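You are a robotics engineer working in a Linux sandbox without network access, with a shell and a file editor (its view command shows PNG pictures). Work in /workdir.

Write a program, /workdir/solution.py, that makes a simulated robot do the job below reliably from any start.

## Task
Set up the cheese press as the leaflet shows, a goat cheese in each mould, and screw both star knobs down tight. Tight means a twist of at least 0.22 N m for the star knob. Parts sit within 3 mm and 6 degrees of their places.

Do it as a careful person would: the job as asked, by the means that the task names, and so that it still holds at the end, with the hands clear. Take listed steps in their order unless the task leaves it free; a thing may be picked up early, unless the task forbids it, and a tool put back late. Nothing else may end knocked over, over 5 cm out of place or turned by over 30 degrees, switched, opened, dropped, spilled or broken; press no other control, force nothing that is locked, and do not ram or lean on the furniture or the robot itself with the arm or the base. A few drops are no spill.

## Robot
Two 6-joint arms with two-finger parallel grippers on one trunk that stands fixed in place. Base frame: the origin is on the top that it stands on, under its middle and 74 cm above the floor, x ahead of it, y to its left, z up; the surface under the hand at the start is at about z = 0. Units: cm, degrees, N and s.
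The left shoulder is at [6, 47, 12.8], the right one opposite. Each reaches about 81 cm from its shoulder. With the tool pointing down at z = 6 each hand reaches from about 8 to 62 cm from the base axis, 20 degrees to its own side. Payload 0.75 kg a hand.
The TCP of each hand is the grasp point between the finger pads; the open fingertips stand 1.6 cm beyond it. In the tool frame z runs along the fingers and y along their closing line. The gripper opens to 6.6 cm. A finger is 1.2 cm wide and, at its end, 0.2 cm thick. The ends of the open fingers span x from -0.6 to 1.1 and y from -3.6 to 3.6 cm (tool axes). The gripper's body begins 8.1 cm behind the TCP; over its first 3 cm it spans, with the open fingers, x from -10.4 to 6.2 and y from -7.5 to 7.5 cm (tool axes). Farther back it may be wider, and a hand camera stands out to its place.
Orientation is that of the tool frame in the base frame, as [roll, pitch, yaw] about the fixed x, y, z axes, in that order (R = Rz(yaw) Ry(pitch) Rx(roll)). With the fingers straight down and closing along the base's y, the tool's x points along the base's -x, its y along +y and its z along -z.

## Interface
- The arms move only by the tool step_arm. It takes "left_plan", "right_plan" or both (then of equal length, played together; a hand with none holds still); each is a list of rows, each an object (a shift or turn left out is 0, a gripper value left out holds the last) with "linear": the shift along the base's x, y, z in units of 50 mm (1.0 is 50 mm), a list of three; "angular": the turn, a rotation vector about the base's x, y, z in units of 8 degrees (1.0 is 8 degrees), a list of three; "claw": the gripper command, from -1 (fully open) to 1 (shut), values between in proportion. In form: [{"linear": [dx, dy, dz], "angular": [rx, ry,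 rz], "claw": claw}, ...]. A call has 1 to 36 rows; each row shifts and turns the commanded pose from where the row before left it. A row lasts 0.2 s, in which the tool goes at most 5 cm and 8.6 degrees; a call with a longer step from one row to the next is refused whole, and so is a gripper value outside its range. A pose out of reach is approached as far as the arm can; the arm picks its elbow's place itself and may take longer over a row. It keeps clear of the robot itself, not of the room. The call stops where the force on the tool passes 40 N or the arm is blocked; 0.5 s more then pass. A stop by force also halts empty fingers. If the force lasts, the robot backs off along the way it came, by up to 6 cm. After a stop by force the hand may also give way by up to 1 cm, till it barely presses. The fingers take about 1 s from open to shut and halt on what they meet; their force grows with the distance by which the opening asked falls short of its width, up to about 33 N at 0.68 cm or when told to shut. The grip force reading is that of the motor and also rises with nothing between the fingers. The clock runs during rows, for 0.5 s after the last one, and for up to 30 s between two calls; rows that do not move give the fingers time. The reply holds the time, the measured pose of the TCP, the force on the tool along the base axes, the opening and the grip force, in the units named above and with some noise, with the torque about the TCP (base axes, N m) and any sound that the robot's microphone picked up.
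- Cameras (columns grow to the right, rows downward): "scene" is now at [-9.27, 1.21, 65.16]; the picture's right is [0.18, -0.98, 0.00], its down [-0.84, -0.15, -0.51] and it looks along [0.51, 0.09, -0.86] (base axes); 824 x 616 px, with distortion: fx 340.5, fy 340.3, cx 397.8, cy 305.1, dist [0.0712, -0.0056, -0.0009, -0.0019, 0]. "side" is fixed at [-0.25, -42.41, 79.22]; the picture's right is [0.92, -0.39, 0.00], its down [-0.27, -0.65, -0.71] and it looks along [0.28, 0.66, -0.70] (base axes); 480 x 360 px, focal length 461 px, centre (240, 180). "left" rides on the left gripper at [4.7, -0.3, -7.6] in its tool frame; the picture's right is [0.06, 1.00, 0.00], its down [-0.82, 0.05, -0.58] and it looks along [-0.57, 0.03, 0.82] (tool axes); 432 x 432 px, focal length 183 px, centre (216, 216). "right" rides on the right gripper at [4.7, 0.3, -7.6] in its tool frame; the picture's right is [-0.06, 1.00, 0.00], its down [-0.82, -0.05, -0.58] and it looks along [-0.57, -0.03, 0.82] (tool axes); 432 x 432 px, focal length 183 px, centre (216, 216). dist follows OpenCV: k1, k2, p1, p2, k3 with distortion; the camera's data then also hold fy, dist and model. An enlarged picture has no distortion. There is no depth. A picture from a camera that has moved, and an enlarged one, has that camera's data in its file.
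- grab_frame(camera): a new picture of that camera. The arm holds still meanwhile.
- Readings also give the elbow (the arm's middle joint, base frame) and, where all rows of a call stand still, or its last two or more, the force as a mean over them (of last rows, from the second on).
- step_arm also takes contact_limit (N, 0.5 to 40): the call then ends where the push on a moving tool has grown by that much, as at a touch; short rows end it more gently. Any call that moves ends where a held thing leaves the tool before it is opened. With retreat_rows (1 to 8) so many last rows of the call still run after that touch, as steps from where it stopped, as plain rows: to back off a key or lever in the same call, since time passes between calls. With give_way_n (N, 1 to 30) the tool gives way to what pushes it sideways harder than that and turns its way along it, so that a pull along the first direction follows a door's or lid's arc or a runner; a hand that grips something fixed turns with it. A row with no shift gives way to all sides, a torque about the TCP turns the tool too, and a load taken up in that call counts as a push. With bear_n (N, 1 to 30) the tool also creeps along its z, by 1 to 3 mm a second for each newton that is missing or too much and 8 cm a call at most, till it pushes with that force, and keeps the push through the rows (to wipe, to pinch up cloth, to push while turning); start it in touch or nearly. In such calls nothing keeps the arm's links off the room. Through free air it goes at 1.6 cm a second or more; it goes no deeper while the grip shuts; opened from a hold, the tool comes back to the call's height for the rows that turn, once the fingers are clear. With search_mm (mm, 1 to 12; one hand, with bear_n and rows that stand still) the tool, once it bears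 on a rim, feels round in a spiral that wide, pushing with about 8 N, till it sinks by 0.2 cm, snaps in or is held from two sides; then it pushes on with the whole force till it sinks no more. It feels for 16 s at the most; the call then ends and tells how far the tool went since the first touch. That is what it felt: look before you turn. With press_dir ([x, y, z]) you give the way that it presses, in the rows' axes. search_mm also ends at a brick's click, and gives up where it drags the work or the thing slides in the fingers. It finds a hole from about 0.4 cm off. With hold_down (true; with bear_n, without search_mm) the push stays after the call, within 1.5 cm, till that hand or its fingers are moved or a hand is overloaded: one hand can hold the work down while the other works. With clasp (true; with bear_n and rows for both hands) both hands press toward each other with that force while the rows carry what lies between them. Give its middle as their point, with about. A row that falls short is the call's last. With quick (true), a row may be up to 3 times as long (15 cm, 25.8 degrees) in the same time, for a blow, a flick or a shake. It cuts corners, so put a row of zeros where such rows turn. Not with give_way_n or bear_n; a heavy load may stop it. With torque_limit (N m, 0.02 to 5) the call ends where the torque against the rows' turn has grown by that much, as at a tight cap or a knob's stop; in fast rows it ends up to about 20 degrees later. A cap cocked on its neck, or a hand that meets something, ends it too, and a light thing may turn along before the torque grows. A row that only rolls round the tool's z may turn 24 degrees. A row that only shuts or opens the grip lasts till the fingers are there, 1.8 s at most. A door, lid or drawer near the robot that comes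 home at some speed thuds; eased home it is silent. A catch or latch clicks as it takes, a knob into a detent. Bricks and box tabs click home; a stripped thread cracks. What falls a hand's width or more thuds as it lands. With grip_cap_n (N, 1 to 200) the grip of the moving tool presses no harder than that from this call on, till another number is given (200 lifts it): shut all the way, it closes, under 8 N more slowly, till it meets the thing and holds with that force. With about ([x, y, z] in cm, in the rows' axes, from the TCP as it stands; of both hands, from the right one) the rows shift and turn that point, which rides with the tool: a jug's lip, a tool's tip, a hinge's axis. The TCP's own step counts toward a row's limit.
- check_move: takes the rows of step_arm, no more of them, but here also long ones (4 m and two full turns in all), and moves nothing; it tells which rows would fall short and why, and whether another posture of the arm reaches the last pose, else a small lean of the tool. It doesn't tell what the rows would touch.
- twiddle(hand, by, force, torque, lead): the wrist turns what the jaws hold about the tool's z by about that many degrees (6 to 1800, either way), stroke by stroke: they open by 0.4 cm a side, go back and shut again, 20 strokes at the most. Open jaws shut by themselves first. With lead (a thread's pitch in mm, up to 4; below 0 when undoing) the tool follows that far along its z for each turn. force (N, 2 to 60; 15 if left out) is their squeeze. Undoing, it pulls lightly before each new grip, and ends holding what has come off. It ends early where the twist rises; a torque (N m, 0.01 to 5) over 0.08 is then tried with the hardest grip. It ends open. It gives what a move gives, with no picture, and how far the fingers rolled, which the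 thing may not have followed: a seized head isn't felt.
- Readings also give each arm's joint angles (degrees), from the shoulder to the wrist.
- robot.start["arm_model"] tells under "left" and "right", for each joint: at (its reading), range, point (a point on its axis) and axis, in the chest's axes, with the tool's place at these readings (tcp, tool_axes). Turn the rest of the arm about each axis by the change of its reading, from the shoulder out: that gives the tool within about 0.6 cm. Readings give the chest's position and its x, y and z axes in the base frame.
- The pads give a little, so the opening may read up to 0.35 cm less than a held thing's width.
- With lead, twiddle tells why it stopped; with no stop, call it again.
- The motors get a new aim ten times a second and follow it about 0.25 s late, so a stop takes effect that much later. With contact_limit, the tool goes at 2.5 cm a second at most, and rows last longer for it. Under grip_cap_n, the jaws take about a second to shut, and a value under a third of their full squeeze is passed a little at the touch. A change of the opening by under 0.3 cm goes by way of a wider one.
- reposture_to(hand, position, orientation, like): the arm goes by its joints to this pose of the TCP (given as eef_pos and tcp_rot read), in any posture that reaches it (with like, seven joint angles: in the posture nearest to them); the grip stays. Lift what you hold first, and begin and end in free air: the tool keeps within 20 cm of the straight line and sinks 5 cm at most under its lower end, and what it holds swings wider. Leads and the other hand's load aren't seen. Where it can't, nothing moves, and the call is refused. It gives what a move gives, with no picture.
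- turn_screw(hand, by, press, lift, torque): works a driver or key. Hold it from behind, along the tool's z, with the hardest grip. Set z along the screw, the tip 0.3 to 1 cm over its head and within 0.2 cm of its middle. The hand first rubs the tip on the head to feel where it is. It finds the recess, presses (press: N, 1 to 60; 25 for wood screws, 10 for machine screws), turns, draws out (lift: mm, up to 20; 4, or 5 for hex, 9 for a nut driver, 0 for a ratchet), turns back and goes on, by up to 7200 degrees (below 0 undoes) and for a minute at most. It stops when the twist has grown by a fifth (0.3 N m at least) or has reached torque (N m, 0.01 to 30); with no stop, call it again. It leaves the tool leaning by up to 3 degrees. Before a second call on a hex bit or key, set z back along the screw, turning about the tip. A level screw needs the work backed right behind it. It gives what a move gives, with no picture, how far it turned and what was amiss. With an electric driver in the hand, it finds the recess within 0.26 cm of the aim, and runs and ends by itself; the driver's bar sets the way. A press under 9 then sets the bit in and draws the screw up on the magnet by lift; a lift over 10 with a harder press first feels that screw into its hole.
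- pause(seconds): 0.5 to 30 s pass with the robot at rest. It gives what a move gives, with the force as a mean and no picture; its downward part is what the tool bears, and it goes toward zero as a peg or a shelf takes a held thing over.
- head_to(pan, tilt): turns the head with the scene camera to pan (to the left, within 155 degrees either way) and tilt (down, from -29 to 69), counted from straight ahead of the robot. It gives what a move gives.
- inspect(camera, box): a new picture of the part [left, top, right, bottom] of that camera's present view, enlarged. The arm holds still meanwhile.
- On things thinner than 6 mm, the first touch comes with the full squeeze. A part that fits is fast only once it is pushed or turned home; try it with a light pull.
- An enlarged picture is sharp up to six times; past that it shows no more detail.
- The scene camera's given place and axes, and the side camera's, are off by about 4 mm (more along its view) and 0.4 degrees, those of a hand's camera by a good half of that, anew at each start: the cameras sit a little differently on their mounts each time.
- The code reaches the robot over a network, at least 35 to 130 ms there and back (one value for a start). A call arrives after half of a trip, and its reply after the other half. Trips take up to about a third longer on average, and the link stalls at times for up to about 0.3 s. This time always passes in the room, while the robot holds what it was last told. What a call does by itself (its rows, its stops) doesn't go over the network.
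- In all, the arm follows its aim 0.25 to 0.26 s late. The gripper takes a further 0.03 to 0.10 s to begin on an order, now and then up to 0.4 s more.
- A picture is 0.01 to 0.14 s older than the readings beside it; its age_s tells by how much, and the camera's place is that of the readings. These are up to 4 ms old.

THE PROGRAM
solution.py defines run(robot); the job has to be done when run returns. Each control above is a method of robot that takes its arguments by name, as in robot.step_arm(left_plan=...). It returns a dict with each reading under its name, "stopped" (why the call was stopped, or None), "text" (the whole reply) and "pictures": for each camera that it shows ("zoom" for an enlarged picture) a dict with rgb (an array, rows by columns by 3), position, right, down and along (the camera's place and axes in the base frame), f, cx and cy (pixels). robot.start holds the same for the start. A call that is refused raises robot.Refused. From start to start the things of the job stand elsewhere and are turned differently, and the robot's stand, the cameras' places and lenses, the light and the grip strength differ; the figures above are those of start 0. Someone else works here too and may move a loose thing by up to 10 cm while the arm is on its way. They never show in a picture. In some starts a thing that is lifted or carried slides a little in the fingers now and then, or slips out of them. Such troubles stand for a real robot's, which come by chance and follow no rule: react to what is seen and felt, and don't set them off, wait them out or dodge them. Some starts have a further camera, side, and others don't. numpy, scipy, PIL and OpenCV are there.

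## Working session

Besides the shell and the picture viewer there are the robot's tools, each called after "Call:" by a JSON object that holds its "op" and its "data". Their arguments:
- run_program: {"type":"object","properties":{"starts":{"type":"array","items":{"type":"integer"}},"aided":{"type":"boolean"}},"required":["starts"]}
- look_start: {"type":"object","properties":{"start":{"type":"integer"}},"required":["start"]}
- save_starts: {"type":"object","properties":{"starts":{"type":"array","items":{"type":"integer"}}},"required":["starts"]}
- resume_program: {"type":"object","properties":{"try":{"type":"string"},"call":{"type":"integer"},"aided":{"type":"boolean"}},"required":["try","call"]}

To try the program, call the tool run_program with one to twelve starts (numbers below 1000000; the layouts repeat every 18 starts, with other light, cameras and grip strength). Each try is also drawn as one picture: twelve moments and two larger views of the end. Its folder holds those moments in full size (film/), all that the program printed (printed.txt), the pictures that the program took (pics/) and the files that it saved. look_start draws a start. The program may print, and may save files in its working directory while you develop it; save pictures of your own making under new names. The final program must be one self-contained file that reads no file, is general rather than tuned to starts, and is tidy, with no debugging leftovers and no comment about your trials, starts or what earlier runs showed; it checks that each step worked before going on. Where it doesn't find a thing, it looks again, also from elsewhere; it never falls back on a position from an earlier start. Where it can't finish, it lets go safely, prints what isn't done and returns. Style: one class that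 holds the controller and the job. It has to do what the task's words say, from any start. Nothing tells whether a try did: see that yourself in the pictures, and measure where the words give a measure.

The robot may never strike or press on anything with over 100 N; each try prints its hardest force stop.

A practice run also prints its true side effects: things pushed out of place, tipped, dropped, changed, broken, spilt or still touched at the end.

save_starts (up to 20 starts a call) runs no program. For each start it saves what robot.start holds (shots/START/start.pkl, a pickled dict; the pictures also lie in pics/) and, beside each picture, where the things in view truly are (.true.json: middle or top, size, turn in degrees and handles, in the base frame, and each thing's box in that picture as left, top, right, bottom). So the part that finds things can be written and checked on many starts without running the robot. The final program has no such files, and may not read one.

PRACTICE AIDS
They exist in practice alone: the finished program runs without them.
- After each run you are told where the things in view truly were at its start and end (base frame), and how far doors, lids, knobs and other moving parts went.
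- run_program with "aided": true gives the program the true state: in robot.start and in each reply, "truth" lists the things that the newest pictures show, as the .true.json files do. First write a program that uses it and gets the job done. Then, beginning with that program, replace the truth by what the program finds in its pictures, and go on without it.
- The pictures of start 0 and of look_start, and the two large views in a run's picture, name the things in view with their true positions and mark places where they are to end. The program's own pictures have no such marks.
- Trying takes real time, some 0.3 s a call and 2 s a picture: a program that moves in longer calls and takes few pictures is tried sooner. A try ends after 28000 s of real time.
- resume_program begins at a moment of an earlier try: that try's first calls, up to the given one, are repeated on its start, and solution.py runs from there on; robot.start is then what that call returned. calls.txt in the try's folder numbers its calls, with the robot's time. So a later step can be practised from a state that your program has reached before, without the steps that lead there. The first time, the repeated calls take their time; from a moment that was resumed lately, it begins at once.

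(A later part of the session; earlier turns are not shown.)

```bash
cd /workdir; md5sum solution.py final_028.py; wc -l src/*.py solution.py; ls runs | tail -15; nproc
```

```text
a74bdf3784f7a8992e85416f98f7465c  solution.py
a74bdf3784f7a8992e85416f98f7465c  final_028.py
   343 src/a2_find.py
   430 src/a_vision.py
   268 src/b_arm.py
  1063 src/c_job.py
   161 src/z_dev.py
  2067 solution.py
  4332 total
027_start134
027_start136
027_start142
028_start200
028_start201
028_start202
028_start203
028_start204
028_start205
028_start206
028_start207
028_start208
028_start209
028_start210
028_start211
2
```

```bash
cd /workdir; cat src/c_job.py | head -420
```

```text
# ---------------------------------------------------------------- the job

WANTED = dict(base=1, plate=1, bar=1, board=1, mould=3, cheese=3, follower=3, spring=2, knob=2, collar=4)
PARK = {'left': (30, 49, 28), 'right': (32, -40, 28)}
OVERVIEWS = {'left': [(28, 26, 25), (24, 36, 24), (34, 22, 24)], 'right': [(27, -10, 25), (22, -16, 25), (32, -16, 24)]}
HEAD_POSES = [(12, 56), (2, 61), (22, 51)]
MIDDLE_AIMS = [(30, 31, 3), (30, -3, 3)]
OUTER_AIMS = [(8, 20, 0), (8, -16, 0), (32, -30, 0), (50, 45, 0), (50, -15, 0)]
SEARCH_PLACES = [(32, -6, 4), (32, 12, 4), (22, 26, 4), (11, 10, 4), (14, -14, 4), (42, 28, 4), (30, 42, 4), (40, -18, 4)]
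# Offsets along and across the press, and turns, with which a part is offered to its slot.
OFFERS = [(0, 0, 0), (0, 0, 0), (0, 0.12, 0), (0, -0.12, 0), (0.12, 0, 0), (-0.12, 0, 0), (0, 0, 0.4), (0, 0, -0.4),
          (0.15, 0.15, 0), (-0.15, -0.15, 0), (0.15, -0.15, 0), (-0.15, 0.15, 0)]
# Where a knob touches its rod, as a distance and a direction from the rod's middle: first on the rim, then ring by ring.
PROBES = [(0.45, 90), (0, 0), *((0.18, a) for a in (180, 120, 240, 0, 60, 300)), (0, 0),
          *((0.34, a) for a in range(0, 360, 33))]
SWEEP, PITCH, TIGHT = 165, 0.125, 0.32
PATIENCE = 14


class Mishap(Exception):
    """A step didn't go as planned."""


def new_slot(kind, on, T, mouth=0.0, drop=0.1):
    """A place for a part, on another one or on the table. It is entered at the height mouth, and let go at drop."""
    return Record(kind=kind, on=on, T=T, mouth=mouth, drop=drop, part=None, turns=0.0, stops=0)


def new_slots():
    """The leaflet's steps in their order."""
    base = new_slot('base', None, pose())
    plate = new_slot('plate', base, pose((0, 0, 2.4)), 0.6)
    moulds = [new_slot('mould', plate, pose((k * POCKET_X, 0, 0.42)), 0.68) for k in (1, 0, -1)]
    slots = [base, plate] + moulds
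    slots += [new_slot('cheese', mould, pose((0, 0, 0.4)), 5.2) for mould in moulds]
    slots += [new_slot('follower', mould, pose((0, 0, 4.2)), 1.4, 0.2) for mould in moulds]
    z = 11.0
    for kind, thickness in (('bar', 1.6), ('collar', 0.8), ('spring', 3.6), ('collar', 0.8)):
        slots += [new_slot(kind, base, pose((k * ROD_X, 0, z)), ROD_TOP - z) for k in ((0,) if kind == 'bar' else (1, -1))]
        z += thickness
    return slots + [new_slot('knob', base, pose((k * ROD_X, 0, ROD_TOP))) for k in (1, -1)]


def seat_of(slot):
    return slot.on.part.T @ slot.T if slot.on else slot.T


def over_seat(slot, turn, z, offer=(0, 0, 0)):
    """The pose of a part that is turned against its seat and offered to it at a height."""
    return seat_of(slot) @ pose((*offer[:2], z), (0, 0, offer[2])) @ turn


def drop_for(slot, grip):
    """How far over its seat a part is let go: the fingertips stay clear of the seat, and of a mould's rim."""
    return max(slot.drop, 0.2 - fingertips(grip, slot.kind)[:, 2].min() + slot.mouth * (slot.kind == 'cheese'))


def rise_for(part, grip):
    """How far above its grip the hand is when the fingertips are just clear of the part."""
    points = part_points(part.kind)
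    return put(part.T, points[np.abs(points[:, 0]) < 5])[:, 2].max() + 0.7 - fingertips(part.T @ grip, part.kind)[:, 2].min()


class CheesePress:
    """Moves the arms, keeps track of the parts and builds the press."""

    def __init__(self, robot):
        self.robot = robot
        self.arms = [new_arm(name, robot.start['arm_model'][name], robot.start['chest position']) for name in PARK]
        self.slots = new_slots()
        self.parts = []
        self.fixtures = [new_part('turret', pose((*arm.shoulder[:2], 0))) for arm in self.arms] + [new_part('trunk', pose())]
        self.head = self.head_doubt = None
        self.tries, self.ghosts, self.vain_searches, self.dead_ends = [], [], [], 0
        self.note(robot.start)

    # ------------------------------------------------------------ what is where

    def standing(self):
        return [p for p in self.parts if p.state != 'held']

    def obstacles(self, but=()):
        return [p for p in self.standing() + self.fixtures if all(p is not other for other in but)]

    def press_parts(self):
        return [p for p in self.parts if p.state in ('anchor', 'set')]

    def missing(self):
        return {kind: n - sum(p.kind == kind for p in self.parts) for kind, n in WANTED.items()}

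    def glimpsed(self, kind):
        """The stray parts of a kind that no hand has looked at closely."""
        return [p for p in self.parts if p.kind == kind and p.state == 'stray' and not p.checked]

    def forget(self, part):
        self.parts = [p for p in self.parts if p is not part]

    def open_slots(self):
        """The empty slots of the leaflet's present step."""
        for _, step in itertools.groupby(self.slots, lambda slot: slot.kind):
            empty = [slot for slot in step if not slot.part]
            if empty:
                return empty
        return []

    def left_to_do(self):
        return ([f'a {slot.kind} is not in its place' for slot in self.slots if not slot.part]
                + ['a knob is not tight' for slot in self.slots[-2:] if slot.stops < 2])

    # ------------------------------------------------------------ moving

    def note(self, reply):
        """Takes over the readings of a reply."""
        for arm in self.arms:
            tool = pose(reply[arm.name + '_eef_pos'])
            tool[:3, :3] = Rotation.from_euler('xyz', reply[arm.name + '_tcp_rot'], degrees=True).as_matrix()
            rough = np.array(reply[arm.name + '_joint angles'])[JOINTS]
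            fine = joints_for(arm, tool, rough, as_read=True)
            arm.q = rough if fine is None else fine
            arm.opening = reply[arm.name + '_opening']
            if arm.held and arm.opening < GRIPS[arm.held.kind][0] - 0.8:
                self.forget(arm.held)
                arm.held = None
            if arm.held:
                arm.held.T = true_pose(arm) @ inv(arm.grip)
        return reply

    def step(self, arm, rows, **options):
        """Plays rows; tells whether they ran to their end. Only a limit on the torque may stop them."""
        held = arm.held
        stopped = self.note(self.robot.step_arm(**{arm.name + '_plan': rows}, **options))['stopped']
        if stopped:
            arm.lead = play_of(arm, arm.q)[1]
        if held and not arm.held:
            raise Mishap(f'the {held.kind} has slipped out of the fingers')
        if stopped and not ('torque_limit' in options and 'torque' in stopped):
            raise Mishap(f'the {arm.name} arm was stopped: {stopped}')
        return not stopped

    def play(self, arm, path):
        """Leads the arm through these joint readings; the commands allow for the joints' friction and sag.

        It gives by how much the joints stay behind beyond their friction.
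        """
        half, sag = play_of(arm, arm.q)
        q, lead = arm.q, arm.lead
        last, rows = chain(arm, q + lead - sag)[0], []
        for target in path:
            half, sag = play_of(arm, target)
            q, lead = target, np.clip(np.clip(lead, -half, half) + (target - q) * half / 0.04, -half, half)
            aim = chain(arm, q + lead - sag)[0]
            way = gap(last, aim)
            n = int(max(norm(way[:3]) / 3.5, norm(way[3:]) / 8)) + 1
            rows += [{'linear': (way[:3] / 5 / n).tolist(), 'angular': (way[3:] / 8 / n).tolist()}] * n
            last = aim
        q0, lead0 = arm.q, arm.lead  # DBG
        for k in range(0, len(rows), 36):
            self.step(arm, rows[k:k + 36])
        self.record(arm, q0, lead0, q, lead, len(rows), False)  # DBG
        lead = q + lead - arm.q
        arm.lead = np.clip(lead, -half, half)
        return lead - arm.lead

    def line(self, arm, goal):
        """The joint readings along the straight way to a pose, as far as the arm reaches."""
        start, path = true_pose(arm), [arm.q]
        way = gap(start, goal)
        n = int(max(norm(way[:3]) / 1.2, norm(way[3:]) / 6)) + 1
        for k in range(1, n + 1):
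            q = joints_for(arm, moved(start, way * k / n), path[-1])
            if q is None:
                break
            path.append(q)
        return path[1:] or path

    def steer(self, arm, goal, within=0.15):
        """Goes straight to a pose, and corrects till the fingers, or what they hold, are that near their places."""
        points = np.array([(0, y * arm.opening / 2, TIP) for y in (-1, 1)])
        if arm.held:
            points = put(inv(arm.grip), rims(SHAPES[arm.held.kind][0]))
        for k in range(9):
            now = true_pose(arm)
            miss = max(np.linalg.norm((put(goal, points) - put(now, points)) * (1, 1, 0.5), axis=1).max(),
                       0.07 * norm(gap(now, goal)[3:]))
            if miss < within * (1 + 0.15 * k) or k == 8:
                break
            self.play(arm, self.line(arm, goal))
        self.log('    steer', k, 'miss %.2f' % miss)  # DBG
        if miss > within + 0.4:
            raise Mishap(f'the {arm.name} hand does not get to its place')

    def lower(self, arm, goal, pace):
        """Lowers the hand in short steps to a pose, and eases off where something holds it up. It gives the height left."""
        left = true_pose(arm)[2, 3] - goal[2, 3]
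        for z in np.linspace(left, 0, int(abs(left) / pace) + 2)[1:]:
            behind = 0
            for _ in range(2):
                behind += self.play(arm, self.line(arm, shifted(goal, (0, 0, z))))
                left = true_pose(arm)[2, 3] - goal[2, 3]
                self.log('      lower %.2f' % z, gap(shifted(goal, (0, 0, z)), true_pose(arm)), self.robot.last[arm.name + '_contact_force'])  # DBG
                if not 0.15 < left - z < 0.4:
                    break
            if left - z > 0.15:
                arm.lead += behind
                self.play(arm, [arm.q])
                break
        return left

    def rise(self, arm, by):
        self.play(arm, self.line(arm, shifted(true_pose(arm), (0, 0, by))))

    def route(self, arm, start, end):
        """Joint readings that lead from start to end over all that lies between; None if the arm can't rise so far."""
        bulk = hand_points(arm.opening)
        if arm.held:
            bulk = np.vstack([bulk, put(inv(arm.grip), part_points(arm.held.kind))])
        postures = np.linspace(start, end, int((np.abs(end - start) / (3, 3, 3, 6, 6, 7)).max()) + 3)
        tools = [true_pose(arm, q) for q in postures]
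        points = np.array([np.vstack([put(T, bulk), forearm(arm, q)]) for T, q in zip(tools, postures)])
        need = np.pad(lifts(points, self.obstacles(), 1.5), 1)
        heights = arch(np.max([need[:-2], need[1:-1], need[2:]], 0))
        up, down = (np.linspace(0, h, int(h / 1.5) + 2)[1:] if h else [] for h in heights[[0, -1]])
        stops = [(0, h) for h in up] + list(enumerate(heights)) + [(-1, heights[-1] - h) for h in [0, *down]]
        path = []
        for k, h in stops:
            path.append(joints_for(arm, shifted(tools[k], (0, 0, h)), postures[k]) if h else postures[k])
            if path[-1] is None:
                return None
        return path

    def travel(self, arm, goal):
        """Takes the hand through free air to a pose."""
        end = posture_at(arm, goal)
        if end is None:
            raise Mishap(f'the {arm.name} arm is at the end of its reach')
        path = self.route(arm, arm.q, end)
        ends = [(true_pose(arm), arm.q), (goal, end)]
        for far, angle, (T, q) in itertools.product((7, 14), range(0, 360, 45), ends):
            if path:
                break
            via = joints_for(arm, shifted(T, put(pose(turn=(0, 0, angle)), (far, 0, 0))), q)
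            legs = via is not None and (self.route(arm, arm.q, via), self.route(arm, via, end))
            path = legs and all(legs) and legs[0] + legs[1]
            self.log('    via', far, angle, bool(path))  # DBG
        if not path:
            raise Mishap(f'no way is free for the {arm.name} arm')
        self.play(arm, path)

    def park(self, arm):
        if norm(true_pose(arm)[:3, 3] - PARK[arm.name]) > 4:
            self.travel(arm, facing_down(PARK[arm.name], 0))

    def ready(self, arm):
        """Gets the other arm out of this one's way, and has this one learn its errors if it hasn't yet."""
        for other in self.arms:
            if other is not arm:
                self.park(other)
        if not arm.calibrated:
            self.calibrate(arm)

    def set_gape(self, arm, opening):
        arm.shut = False
        self.step(arm, [{'claw': 1 - 2 * min(opening / OPEN, 1)}])

    def grab(self, arm, kind, force):
        """Shuts the fingers; tells whether they have met a thing as wide as this kind."""
        arm.shut = True
        self.step(arm, [{'claw': 1}] + [{}] * 3, grip_cap_n=force)
        self.log('  gripped', kind, arm.opening, self.robot.last[arm.name + '_finger_force'])  # DBG
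        return -0.6 < arm.opening - GRIPS[kind][0] < 0.25

    # ------------------------------------------------------------ seeing with the head

    def picture(self, camera, middle, size):
        box = [round(float(m + side * s / 2)) for side in (-1, 1) for m, s in zip(middle, size)]
        return new_view(self.robot.inspect(camera=camera, box=box)['pictures']['zoom'])

    def head_views(self, aims, zoom=2.9):
        """Enlarged pictures around these places, without what the arms and the leaflet cover."""
        size = np.array(self.head.free.shape[::-1])
        half = size / zoom / 2
        views = [self.picture('scene', np.clip(project(self.head, aim), half, size - half), 2 * half) for aim in aims]
        for view in views:
            view.T = self.head.T
            mask_fixtures(view, self.fixtures)
            for arm in self.arms:
                mask_arm(view, arm)
        return views

    def find_press(self):
        """Finds the leaflet, the base and the parts, and corrects the pose of the head's camera by them."""
        for arm in self.arms:
            self.park(arm)
        for pan, tilt in HEAD_POSES:
            self.note(self.robot.head_to(pan=pan, tilt=tilt))
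            self.head = new_view(self.robot.grab_frame(camera='scene')['pictures']['scene'])
            views = self.head_views(MIDDLE_AIMS)
            sheet = find_leaflet(views)
            leaflet = new_part('leaflet', upright(sheet.T, sheet.T[:3, 3]))
            for view in views if sheet.score > 0.5 else ():
                mask_fixtures(view, [leaflet])
            parts = find_parts(views, WANTED, [], 0.45)
            base = next((p for p in parts if p.kind == 'base'), None)
            if base:
                break
        else:
            raise Mishap('the base is not to be seen')
        foot = project(views[0], leaflet.T[:3, 3])
        for reaches in ((7, 5, 4), (3, 2)):
            fit(views, [(p, on_table(p.kind, 0.5)) for p in parts], parts, spread((0, 0, 0.6), (0.4, 0.4, 0)), reaches)
        self.head.T, self.head_doubt = views[0].T, spread(0.3, 0.25)
        leaflet.T[:3, 3] = on_level(views[0], foot, 0)
        if sheet.score <= 0.5:
            leaflet.T[0, 3] = max(put(p.T, part_points(p.kind))[:, 0].max() for p in parts) + 1.3
        base.T = pose(base.T[:3, 3], (0, 0, wrap(yaw_of(base.T) + 90, 180) - 90))
        base.state, self.slots[0].part, self.parts = 'anchor', base, parts
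        self.fixtures.append(leaflet)
        self.log('leaflet', leaflet.T[:2, 3], round(sheet.score, 2))  # DBG
        self.track_press(self.press_views(ROD_TOP))
        self.survey()

    def press_views(self, top):
        """Close views of both ends of the press, up to this height."""
        return self.head_views(put(self.slots[0].part.T, [(k * 0.8 * ROD_X, 0, top / 2 + 1) for k in (-1, 1)]), 5)

    def track_press(self, views):
        """Follows the press, which may slide on the table, and refines the pose of the head's camera by it."""
        base, press = self.slots[0].part, self.press_parts()

        def carry(motion):
            for part in press:
                part.T = motion @ part.T
        before, eye = base.T, self.head.T  # DBG
        motion, match = search(views, press, self.parts, (1.5, 1.5, 0, 0, 0, 6), base.T[:3, 3], 1500, 3)
        if match < 0.3:
            for found in find_parts(views, {'base': 1}, [], 0.45):
                turn = wrap(yaw_of(found.T) - yaw_of(base.T), 180)
                motion = pose(found.T[:3, 3], (0, 0, turn)) @ pose(-base.T[:3, 3])
        carry(motion)
        start = base.T
        doubt = fit(views, [(base, on_table('base', 0.2))], self.parts, self.head_doubt, (6, 4, 3, 2))[0]
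        motion, base.T = base.T @ inv(start), start
        self.log('   press', gap(before, motion @ start), gap(eye, views[0].T), round(match, 2), round(base.score, 2))  # DBG
        if base.score < 0.3:
            raise Mishap('the base is not to be seen')
        carry(motion)
        self.head.T, self.head_doubt = views[0].T, doubt + spread(0.01, 0.01)
        self.draw(views, press)  # DBG

    def survey(self):
        """Takes stock with the head's camera: follows the press and the parts, and looks for those that are gone."""
        for arm in self.arms:
            self.park(arm)
        views = self.head_views(MIDDLE_AIMS)
        self.track_press(views)
        for part in [p for p in self.parts if p.state in ('loose', 'stray')]:
            seen = new_part(part.kind, part.T)
            doubt = on_table(part.kind, 0.3) if part.state == 'loose' else spread(0.1, 1)
            fit(views, [(seen, doubt)], [seen if p is part else p for p in self.parts], reaches=(5, 4, 3, 2))
            if seen.shown > 15 and seen.score < (0.4 if part.kind == 'board' or part.checked else 0.55):
                self.log('   gone', part.kind, part.T[:3, 3], round(seen.score, 2))  # DBG
                self.forget(part)
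            elif seen.shown > 15 and part.state == 'loose':
                part.T, part.score = seen.T, seen.score
        self.find_standing(views, GRIPS)
        if any(self.missing()[kind] for kind in GRIPS):
            self.find_standing(self.head_views(OUTER_AIMS), GRIPS)
        for kind in GRIPS:
            self.find_lying(views, kind)
        self.log('survey', {k: n for k, n in self.missing().items() if n}, ' '.join('%s(%.1f,%.1f):%.2f' % (p.kind[:3] + '?' * (p.state == 'stray'), *p.T[:2, 3], p.score) for p in self.parts if p.state != 'set'))  # DBG
        self.draw(views, self.parts)  # DBG

    def find_standing(self, views, kinds):
        """Adds the missing parts of these kinds that the views show standing on the table or the board."""
        wanted = {kind: n for kind, n in self.missing().items() if kind in (*kinds, 'board')}
        self.parts += find_parts(views, wanted, self.standing(), 0.72)

    def find_lying(self, views, kind, hints=()):
        """Adds the missing parts of a kind that the views show in any way; after vain searches, fainter sightings count."""
        seats = [shifted(seat_of(s), (0, 0, z)) for s in self.open_slots() if s.kind == kind for z in (0, s.mouth)]
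        while self.missing()[kind]:
            part, merit = find_stray(views, kind, self.standing(), seats, hints, self.ghosts)
            self.log('   stray', kind, round(merit, 2), *([middle_of(part), part.T[:3, 2]] if part else []))  # DBG
            if merit < max(0.56 - 0.1 * self.vain_searches.count(kind), 0.3):
                break
            self.parts.append(part)

    def look_from_head(self, arm):
        """Corrects the hand's pose by how the head's camera shows the long part that it holds over the press."""
        part = arm.held
        views = self.press_views(part.T[2, 3])
        self.track_press(views)
        arm.doubt[14:, 14:] += spread(0.12, 0.25)
        expected = expect(arm, inv(arm.grip))
        part.T = expected.T
        part.T = search(views, [part], self.parts, (0.9, 0.9, 0, 0, 0, 2), part.T[:3, 3], 1500, 2)[0] @ part.T
        off = np.r_[np.zeros(6), gap(expected.T, part.T)]
        doubt = fit(views, [(part, expected.doubt)], self.parts, reaches=(7, 5, 3, 2), off=off)[1]
        self.log('   head', gap(expected.T, part.T), round(part.score, 2), round(part.shown))  # DBG
        self.draw(views, [part])  # DBG
        if part.score > 0.45:
            learn(arm, expected, part.T, doubt)
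        part.T = true_pose(arm) @ inv(arm.grip)

    # ------------------------------------------------------------ seeing with a hand

    def hand_views(self, arm, aim=None):
        """The hand camera's whole picture and an enlarged part around the aim, with the tool's frame as their world."""
        views = [self.picture(arm.name, (216, 216), (432, 432))]
        if arm.mount is None:
            arm.mount = inv(chain(arm, arm.q)[0]) @ views[0].T
        views[0].T = arm.mount
        if aim is not None:
            middle = np.clip(project(views[0], put(inv(true_pose(arm)), aim)), 80, 352)
            views.append(self.picture(arm.name, middle, (160, 160)))
            views[1].T = arm.mount
        return views
```

```bash
cd /workdir; sed -n 420,760p src/c_job.py
```

```text
    def calibrate(self, arm):
        """Learns from the open fingers where the camera sits, and from the parts below where the hand is."""
        self.set_gape(arm, OPEN)
        for place in OVERVIEWS[arm.name]:
            self.travel(arm, facing_down(place, -40 if arm.name == 'left' else 50))
            view, = self.hand_views(arm)
            fingers, trials = new_part('fingers', pose(turn=(90, 0, 0))), []
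            for step in itertools.product((-0.4, 0.4), (-0.3, 0.3), (-0.4, 0.4)):
                view.T = shifted(arm.mount, step)
                view.T = inv(search([view], [fingers], [], (0.45, 0.35, 0.45, 0, 0, 0), np.zeros(3), leads=2)[0]) @ view.T
                fit([view], [(fingers, FIXED)], camera=spread(0.2, 0))
                trials.append((fingers.score, view.T))
            score, mount = max(trials, key=lambda trial: trial[0])
            self.log('mount', arm.name, gap(arm.mount, mount), round(score, 2))  # DBG
            if score > 0.7:
                arm.mount = mount
                self.look(arm)
            if arm.calibrated:
                return
        raise Mishap(f'the {arm.name} camera does not show the fingers and the parts clearly')

    def look_in_hand(self, arm, aim=None):
        """Corrects the held part's place in the fingers. It gives the views, without what the hand and the part cover."""
        views = self.hand_views(arm, aim)
        for view in views:
            mask_hand(view, arm.opening)
        if not arm.held:
            return views
        best, doubt = None, spread((0.2, 0.05, 0.2), (0.7, 3, 0.5))
        if arm.held.kind == 'bar':
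            # From the hand, a shift of the bar along its length can't be told from a slight tilt.
            doubt[:3, :3] = arm.grip[:3, :3].T @ np.diag((0.02, 0.05, 0.2)) ** 2 @ arm.grip[:3, :3]
        for reach in (None, (0.7, 0, 1.2, 0, 8, 0), (1.4, 0, 1.6, 0, 30, 0)):
            part = new_part(arm.held.kind, inv(arm.grip))
            if reach:
                part.T = search(views[:1], [part], [part], reach, np.array([PAD_X, 0, 1]), 2000, 4)[0] @ part.T
            fit(views, [(part, doubt)], [part])
            if not best or part.score > best.score + 0.08:
                best = part
            if reach and best.score > 0.6:
                break
        self.log('    in hand', gap(inv(arm.grip), best.T), round(best.score, 2), round(best.shown))  # DBG
        self.draw(views, [best])  # DBG
        if best.score > 0.5:
            arm.grip = inv(best.T)
            arm.held.T = true_pose(arm) @ best.T
        if best.score < 0.6:
            self.step(arm, [{}] * 3)
        for view in views:
            cover(view, clouds_of([new_part(best.kind, inv(arm.grip))]))
        return views

    def place_camera(self, view, expected, marks, wide):
        """Fits the view's camera to the parts that it shows; gives the share of the outlines found, and the pose."""
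        view.T, others = expected.T, self.standing()
        reach = (0, 0, 0, 8, 8, 8) if wide else (0.9, 0.9, 0.6, 0, 0, 0)
        view.T = inv(search([view], marks, others, reach, view.T[:3, 3], 4000 if wide else 800, 3)[0]) @ view.T
        fit([view], [(p, FIXED) for p in marks], others, expected.doubt, (7, 5, 4, 3)[not wide:], gap(expected.T, view.T))
        return share_found(marks), view.T

    def look(self, arm, focus=None, aim=None):
        """Looks with the hand's camera: corrects the hand's pose, the held part's and those of the parts near by."""
        views = self.look_in_hand(arm, aim)
        expected, others = expect(arm, arm.mount), self.standing()
        view, marks = views[0], []
        view.T = expected.T
        for part in others:
            part.score = part.shown = 0.0
            near = norm(part.T[:3, 3] - view.T[:3, 3]) < 22 + 12 * np.abs(SHAPES[part.kind][0].rim).max()
            if part is not focus and part.state != 'stray' and near and len(outline(view, part, others).P) > 5:
                marks.append(part)
        firm = marks + [focus] * bool(focus and focus.state != 'stray')
        trials = [self.place_camera(view, expected, firm, not arm.calibrated)]
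        if trials[0][0] < 0.45 and len(firm) > 2:
            trials.append(self.place_camera(view, expected, firm, arm.calibrated))
        camera = max(trials, key=lambda trial: trial[0])[1]
        for view in views:
            view.T = camera
        before = [(p, p.T) for p in marks + [focus] * bool(focus)]
        doubts = [(p, on_table(p.kind, {'loose': 0.12, 'set': 0.03, 'anchor': 0}[p.state])) for p in marks]
        if focus and focus.state == 'stray':
            doubts.append((focus, fit_freely(views, focus, others, 0.5)))
        elif focus:
            settle_on(views[:1], focus, others, 1.0 if focus.state == 'loose' else 0.2, 4)
            doubts.append((focus, on_table(focus.kind, 0.3)))
        doubt = fit(views, doubts, others, expected.doubt, (4, 3, 2), gap(expected.T, camera))[0]
        trusted = share_found(firm) > (0.3 if arm.calibrated else 0.5) or bool(focus and focus.score > 0.7)
        self.log('   look' if trusted else '   NOLOOK', arm.name, gap(expected.T @ inv(arm.mount), views[0].T @ inv(arm.mount)), [round(t[0], 2) for t in trials], *[gap(T, p.T) for p, T in before if p is focus], ' '.join('%s%s:%.2f' % ('*' * (p is focus), p.kind[:3], p.score) for p, _ in before[::-1] if p.shown > 10))  # DBG
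        self.draw(views, [p for p, _ in before])  # DBG
        for part, T in before:
            if not trusted or part.score < 0.45 or (part is not focus and norm((T - camera)[:2, 3]) > 16):
                part.T = T
        if trusted:
            learn(arm, expected, views[0].T, doubt)
            arm.calibrated = True
        if arm.held:
            arm.held.T = true_pose(arm) @ inv(arm.grip)
        return views

    def hover(self, place):
        """Takes a hand over a place, where it has an easy way and a free and new view; gives its arm, or None."""
        ways = []
        for arm, turn, lean in itertools.product(self.arms, range(-90, 91, 30), (0, 20, 35)):
            x, y, _ = place - arm.shoulder
            tool = facing_down(place, np.degrees(np.arctan2(y, x)) + turn) @ pose(turn=(0, -lean, 0)) @ pose((0, 0, -7))
            rise = lifts(put(tool, hand_points(OPEN))[None], self.obstacles(), 1.5)[0]
            tool = shifted(tool, (0, 0, rise))
            sight = np.linspace(put(tool, LENS), place, 5)[3:4]
            hidden = sum(hides(p, sight, put(tool, LENS), margin)[0] for p in self.standing() for margin in (0.4, 1))
            ways.append((strain(arm, tool, 2) + rise / 3 + (lean / 20) ** 2 + 2 * hidden + self.tried(tool), arm, tool))
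        for cost, arm, tool in sorted(ways, key=lambda way: way[0]):
            if cost < 99 and posture_at(arm, tool) is not None:
                self.tries.append(tool)
                self.ready(arm)
                self.set_gape(arm, OPEN)
                self.travel(arm, tool)
                return arm
        return None

    def examine(self, arm, part):
        """Tells from a close look whether a stray part sits in an open slot, stands on the table or lies otherwise."""
        views = self.look(arm, part, put(part.T, (0, 0, 0.7 * height(part.kind))))
        if part.kind in REVERSIBLE and part.T[2, 2] < 0:
            part.T = overturned(part)
        others = [p for p in self.standing() if p is not part]
        marks = [(p, FIXED) for p in others if p.shown and p.score > 0.5]
        ground = new_part(part.kind, upright(part.T, part.T[:3, 3]))
        stand(ground, others)
        places = [(slot, seat_of(slot)) for slot in self.open_slots() if slot.kind == part.kind and part.kind != 'knob']
        for slot, seat in places + [(None, ground.T)]:
            if norm((part.T - seat)[:3, 3]) > 1.6 or tilt_of(part.T) > 30:
                continue
            trials = [new_part(part.kind, T) for T in (seat, upright(part.T, (*part.T[:2, 3], seat[2, 3])))]
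            for trial in trials:
                fit([Record(**vars(view)) for view in views], [(trial, on_table(part.kind, 0.15))] + marks,
                    others + [trial], spread(0.2, 0.3), (5, 4, 3, 2))
            trial = max(trials, key=lambda p: p.score)
            shallow = slot and slot.mouth < 0.7
            share = 0.85 if shallow else 0.5 if slot else 0.7
            self.log('  examine', part.kind, bool(slot), 'free %.2f dz %.2f tilt %.1f' % (part.score, part.T[2, 3] - seat[2, 3], tilt_of(part.T)), 'seated %.2f' % trial.score, (trial.T - seat)[:2, 3])  # DBG
            perched = shallow and part.T[2, 3] > seat[2, 3] + 0.3
            if trial.score > share * max(part.score, 0.6) and norm((trial.T - seat)[:2, 3]) < 0.6 and not perched:
                part.T, part.state = trial.T, 'set' if slot else 'loose'
                if slot:
                    slot.part = part
                return
        if part.score < 0.45:
            self.forget(part)
            self.ghosts.append(middle_of(part))
            raise Mishap(f'the {part.kind} is not where it was expected')
        part.checked = True

    def seek_at(self, kind, place, hint=None):
        """Looks from above a place, with a hand, for missing parts of a kind; the hint is what the head saw there."""
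        arm = self.hover(place)
        self.forget(hint)
        if arm:
            views = self.look(arm)
            mask_fixtures(views[0], self.fixtures)
            views[0].free *= silhouette(views[0], [TABLE[np.linalg.norm((TABLE - place)[..., :2], axis=2) < 22]])
            self.find_standing(views, [] if hint else [kind])
            self.find_lying(views, kind, [hint.T] if hint else [])

    def seek(self, kind):
        """Looks for a part that is missing or was only glimpsed: where that was, in the open slots, and all around."""
        for hint in self.glimpsed(kind):
            self.seek_at(kind, middle_of(hint), hint)
            if self.missing()[kind]:
                self.ghosts.append(middle_of(hint))
        for slot in self.open_slots():
            if self.missing()[kind]:
                self.seek_at(kind, put(seat_of(slot), (0, 0, height(kind))))
        if self.missing()[kind]:
            for arm in self.arms:
                self.park(arm)
            self.find_lying(self.head_views(OUTER_AIMS), kind)
        for place in np.array(SEARCH_PLACES, float):
            if self.missing()[kind]:
                self.seek_at(kind, place)
        for part in self.glimpsed(kind):
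            arm = self.hover(middle_of(part))
            if arm:
                self.examine(arm, part)
        if self.missing()[kind] or self.glimpsed(kind):
            self.vain_searches.append(kind)
            raise Mishap(f'a {kind} is not to be found')

    # ------------------------------------------------------------ choosing a way

    def tried(self, tool):
        """The cost of taking up a pose again that has been tried before."""
        return 3 * sum(norm(gap(earlier, tool) / (3, 3, 3, 6, 6, 6)) < 1 for earlier in self.tries)

    def stance(self, arm, kind, T, grip, rises, but):
        """The cost and the pose of the best way to face a part at T with this grip; the hand must also reach above it.

        With no kind, T is a spot that the shut fingers touch.
        """
        level = 0 if kind in SYMMETRY else np.degrees(np.arctan2(T[2, 1], T[2, 0]))
        facings = [T @ pose(turn=(0, 0, level + a)) for a in range(0, 360, SYMMETRY.get(kind, 15))]
        facings = [F for F in facings if tilt_of(F @ grip) > 130 and abs((F @ grip)[2, 1]) < 0.45]
        tools = [F @ grip for F in facings]
        costs = np.array([strain(arm, tool, rises[-1]) + (max(148 - tilt_of(tool), 0) / 9) ** 2 for tool in tools])
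        near = [p for p in self.obstacles(but) if beside(p, T[:3, 3])[0].min() < 24]
        if (costs < 99).any():
            hand = hand_points(gape_for(kind) if kind else 0)
            points = np.array([put(tool, hand) for tool in tools]) + (0, 0, rises[0])
            room = clearances(points, near)
            costs += (np.maximum(2 - room, 0) ** 2).sum(0) + 99 * (room.min(0) < 0.28) + 99 * (points[..., 2].min(1) < 0)
            costs += [self.tried(tool) for tool in tools]
        for k in np.argsort(costs):
            if costs[k] < 99:
                postures = [posture_at(arm, shifted(tools[k], (0, 0, z))) for z in rises]
                if all(q is not None for q in postures) and not lifts(forearm(arm, postures[0])[None], near, 0.3)[0]:
                    return costs[k], facings[k]
        return np.inf, T

    def stance_at(self, arm, slot, grip):
        """The cost and the pose of the best way to set a part that is held with this grip into the slot."""
        seat, kind = seat_of(slot), slot.kind
        tip = np.eye(4) if slot.on else tipped(kind, grip)
        but = [p for p in self.parts if p.kind == kind and p.state == 'stray' and not arm.held]
        but += [slot.on.part] if slot.on and kind == 'cheese' else []
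        cost, facing = self.stance(arm, kind, seat, tip @ grip, (drop_for(slot, grip), slot.mouth + 3.5), but)
        if slot.on and kind == 'knob':
            return np.inf if askew(grip) else cost, pose(seat[:3, 3], (0, 0, straight_yaw(arm, seat[:3, 3]) + 0.8 * SWEEP))
        return cost, facing @ tip

    def choose(self, parts, slot):
        """The easiest way to bring one of the parts to the slot."""
        best = Record(cost=np.inf)
        poses = [(p, p.T) for p in parts] + [(p, overturned(p)) for p in parts if p.kind in REVERSIBLE and tilt_of(p.T) > 60]
        grips = grips_for(slot.kind, not slot.on, max(tilt_of(p.T) for p in parts))
        for arm, (cost, grip) in itertools.product(self.arms, grips):
            if cost < best.cost:
                cost += self.stance_at(arm, slot, grip)[0]
            for part, T in poses:
                if cost < best.cost:
                    more, facing = self.stance(arm, part.kind, T, grip, (0, height(part.kind) / 2 + 4), [part])
                    if cost + more < best.cost:
                        best = Record(cost=cost + more, arm=arm, slot=slot, part=part, facing=facing, grip=grip)
        return best

    def free_spots(self, kind, arms, near):
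        """Slots on the bare table: first those with much room, in easy reach of these arms and near a place."""
        length, width = SHAPES[kind][0].half or (0, SHAPES[kind][0].r)
        turns = [pose(turn=(0, 0, yaw)) for yaw in range(0, 180, 30 if length else 180)]
        spine = np.outer(np.linspace(-length, length, int(length) + 1), (1, 0, 0))
        places = TABLE[::6, ::6].reshape(-1, 3)
        points = places[:, None, None] + np.array([put(T, spine) for T in turns])
        room = np.min([beside(p, points)[0].min((0, 3)) for p in self.obstacles()], 0) - width
        far = np.max([np.linalg.norm((places - arm.shoulder)[:, :2], axis=1) for arm in arms], 0)
        remote = 0.3 * np.maximum(far - 53, 0) + np.maximum(15 - np.linalg.norm(places, axis=1), 0)
        remote += 0.04 * np.linalg.norm((places - near)[:, :2], axis=1) + 0.5 * np.maximum(8 - places[:, 0], 0)
        costs = np.maximum(5 - room, 0) + 99 * (room < 1.2) + remote[:, None]
        for _ in range(10):
            k, turn = np.unravel_index(costs.argmin(), costs.shape)
            if costs[k, turn] < 99:
                yield new_slot(kind, None, shifted(turns[turn], places[k]), 0, 0.03)
            costs[np.linalg.norm(places - places[k], axis=1) < 4] = 99

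    def plan(self, slot):
        """The next move toward filling a slot: straight there, or to a free spot from where the way is easier."""
        for state in ('stray', 'loose'):
            parts = [p for p in self.parts if p.kind == slot.kind and p.state == state]
            if parts:
                break
        best = self.choose(parts, slot)
        handicap = 2 if state == 'loose' and slot.kind not in LONG else 8
        for spot in self.free_spots(slot.kind, self.arms, parts[0].T[:3, 3]) if best.cost > handicap + 3 else ():
            way = self.choose(parts, spot)
            if way.cost + handicap < best.cost:
                way.cost = max(way.cost, self.choose([new_part(slot.kind, spot.T)], slot).cost) + handicap
                best = min(best, way, key=lambda way: way.cost)
            if best.cost < handicap + 3:
                break
        best.cost < np.inf and self.log('plan', slot.kind, state, best.arm.name, 'cost %.1f' % best.cost, best.facing[:2, 3], 'yaw %.0f' % yaw_of(best.facing), best.grip[:3, 2], '' if best.slot.on else best.slot.T[:2, 3])  # DBG
        return best

    def way_out(self, part):
        """The arm, its pose on a part's back and the shift that bring the part to where it has more room, a long one flat."""
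        on_edge, others = part.kind in LONG and abs(part.T[2, 2]) < 0.5, self.obstacles([part])
        spot = pose(back_of(part))
        touches = [(lean / 15 + 3 * off, pose((-off, 0, 0), (0, 180 - lean, 0)) @ pose((-PAD_X, 0, -TIP)))
                   for lean in (0, 15, 30, 42) for off in (0, 0.8)[:1 + (part.kind == 'collar')]]
        ways = []
        for arm, (cost, touch) in itertools.product(self.arms, touches):
            more, facing = self.stance(arm, None, spot, touch, (0, 5), [part])
            ways.append((cost ** 2 + more, arm, facing @ touch))
        cost, arm, tool = min(ways, key=lambda way: way[0])
        steps = np.array([[put(pose(turn=(0, 0, angle)), (far, 0, 0))]
                          for far in (0, 1.5, 3, 4.5, 6) for angle in range(0, 360, 30)])
        costs = 0.2 * np.linalg.norm(steps[:, 0], axis=1) + 99 * on_edge * (np.abs(steps[:, 0] @ part.T[:3, 2]) < 4)
        for share, weight in ((0.3, 0.5), (0.65, 0.5), (1, 2)):
            room = clearances(put(part.T, part_points(part.kind)) + share * steps, others)
            costs += weight * (np.maximum(2.5 - room, 0) ** 2).sum(0)
            costs += 99 * (clearances(put(tool, hand_points(0)) + share * steps, others).min(0) < 0.28)
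        step = steps[costs.argmin(), 0]
        if cost == np.inf or lowest(part) > BASE_TOP + 1 or not step.any():
            raise Mishap(f'the {part.kind} can be neither gripped nor slid free')
        self.log('way out', part.kind, arm.name, 'cost %.1f' % cost, spot[:3, 3], step, tool[:3, 2])  # DBG
        return arm, tool, step

    # ------------------------------------------------------------ handling

    def pick(self, arm, part, grip):
        kind, rise, expected, axis = part.kind, rise_for(part, grip), middle_of(part), part.T[:3, 2]
        self.tries.append(part.T @ grip)
        self.travel(arm, shifted(part.T @ grip, (0, 0, rise + 3)))
        self.set_gape(arm, gape_for(kind))
        for z, aim in ((rise + 3, None), (rise, expected)):
            self.steer(arm, shifted(part.T @ grip, (0, 0, z)), 0.7 if aim is None else 0.2)
            self.look(arm, part, aim)
            if part.score < (0.7 if kind in LONG and part.state == 'loose' else 0.5) or norm(middle_of(part) - expected) > 0.9:
                part.state, part.checked = 'stray', False
                self.tries.pop()
                raise Mishap(f'the {kind} is not where it was')
            if part.T[:3, 2] @ axis < 0:
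                raise Mishap(f'the {kind} lies the other way round')
        part.T, part.state, part.checked = shifted(part.T, (0, 0, max(-lowest(part), 0))), 'stray', False
        self.steer(arm, shifted(part.T @ grip, (0, 0, rise)), 0.08)
        if self.lower(arm, part.T @ grip, 0.6) > 0.3:
            raise Mishap(f'the fingers did not get down beside the {kind}')
        self.steer(arm, part.T @ grip, 0.1)
        off = put(inv(part.T @ grip), true_pose(arm)[:3, 3])
        if not self.grab(arm, kind, SQUEEZE[kind]):
            raise Mishap(f'the fingers did not close on the {kind}')
        self.tries.pop()
        self.ghosts, self.vain_searches, self.dead_ends = [], [], 0
        arm.held, arm.grip, part.state = part, grip @ pose(off * (1, 0, 1)), 'held'
        self.rise(arm, 2.5)
        self.look_in_hand(arm, middle_of(part))

    def sink(self, arm, goal, pace):
        """Lowers the held part to a pose. It gives the height that its foot has left, also where it gave in the fingers."""
        self.lower(arm, goal @ arm.grip, pace)
        self.look_in_hand(arm, middle_of(arm.held))
        solid = SHAPES[arm.held.kind][0]
        foot = np.c_[solid.rim * (1, bool(solid.r)), np.zeros(len(solid.rim))]
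        return (put(arm.held.T, foot) - put(goal, foot))[:, 2].max()
```

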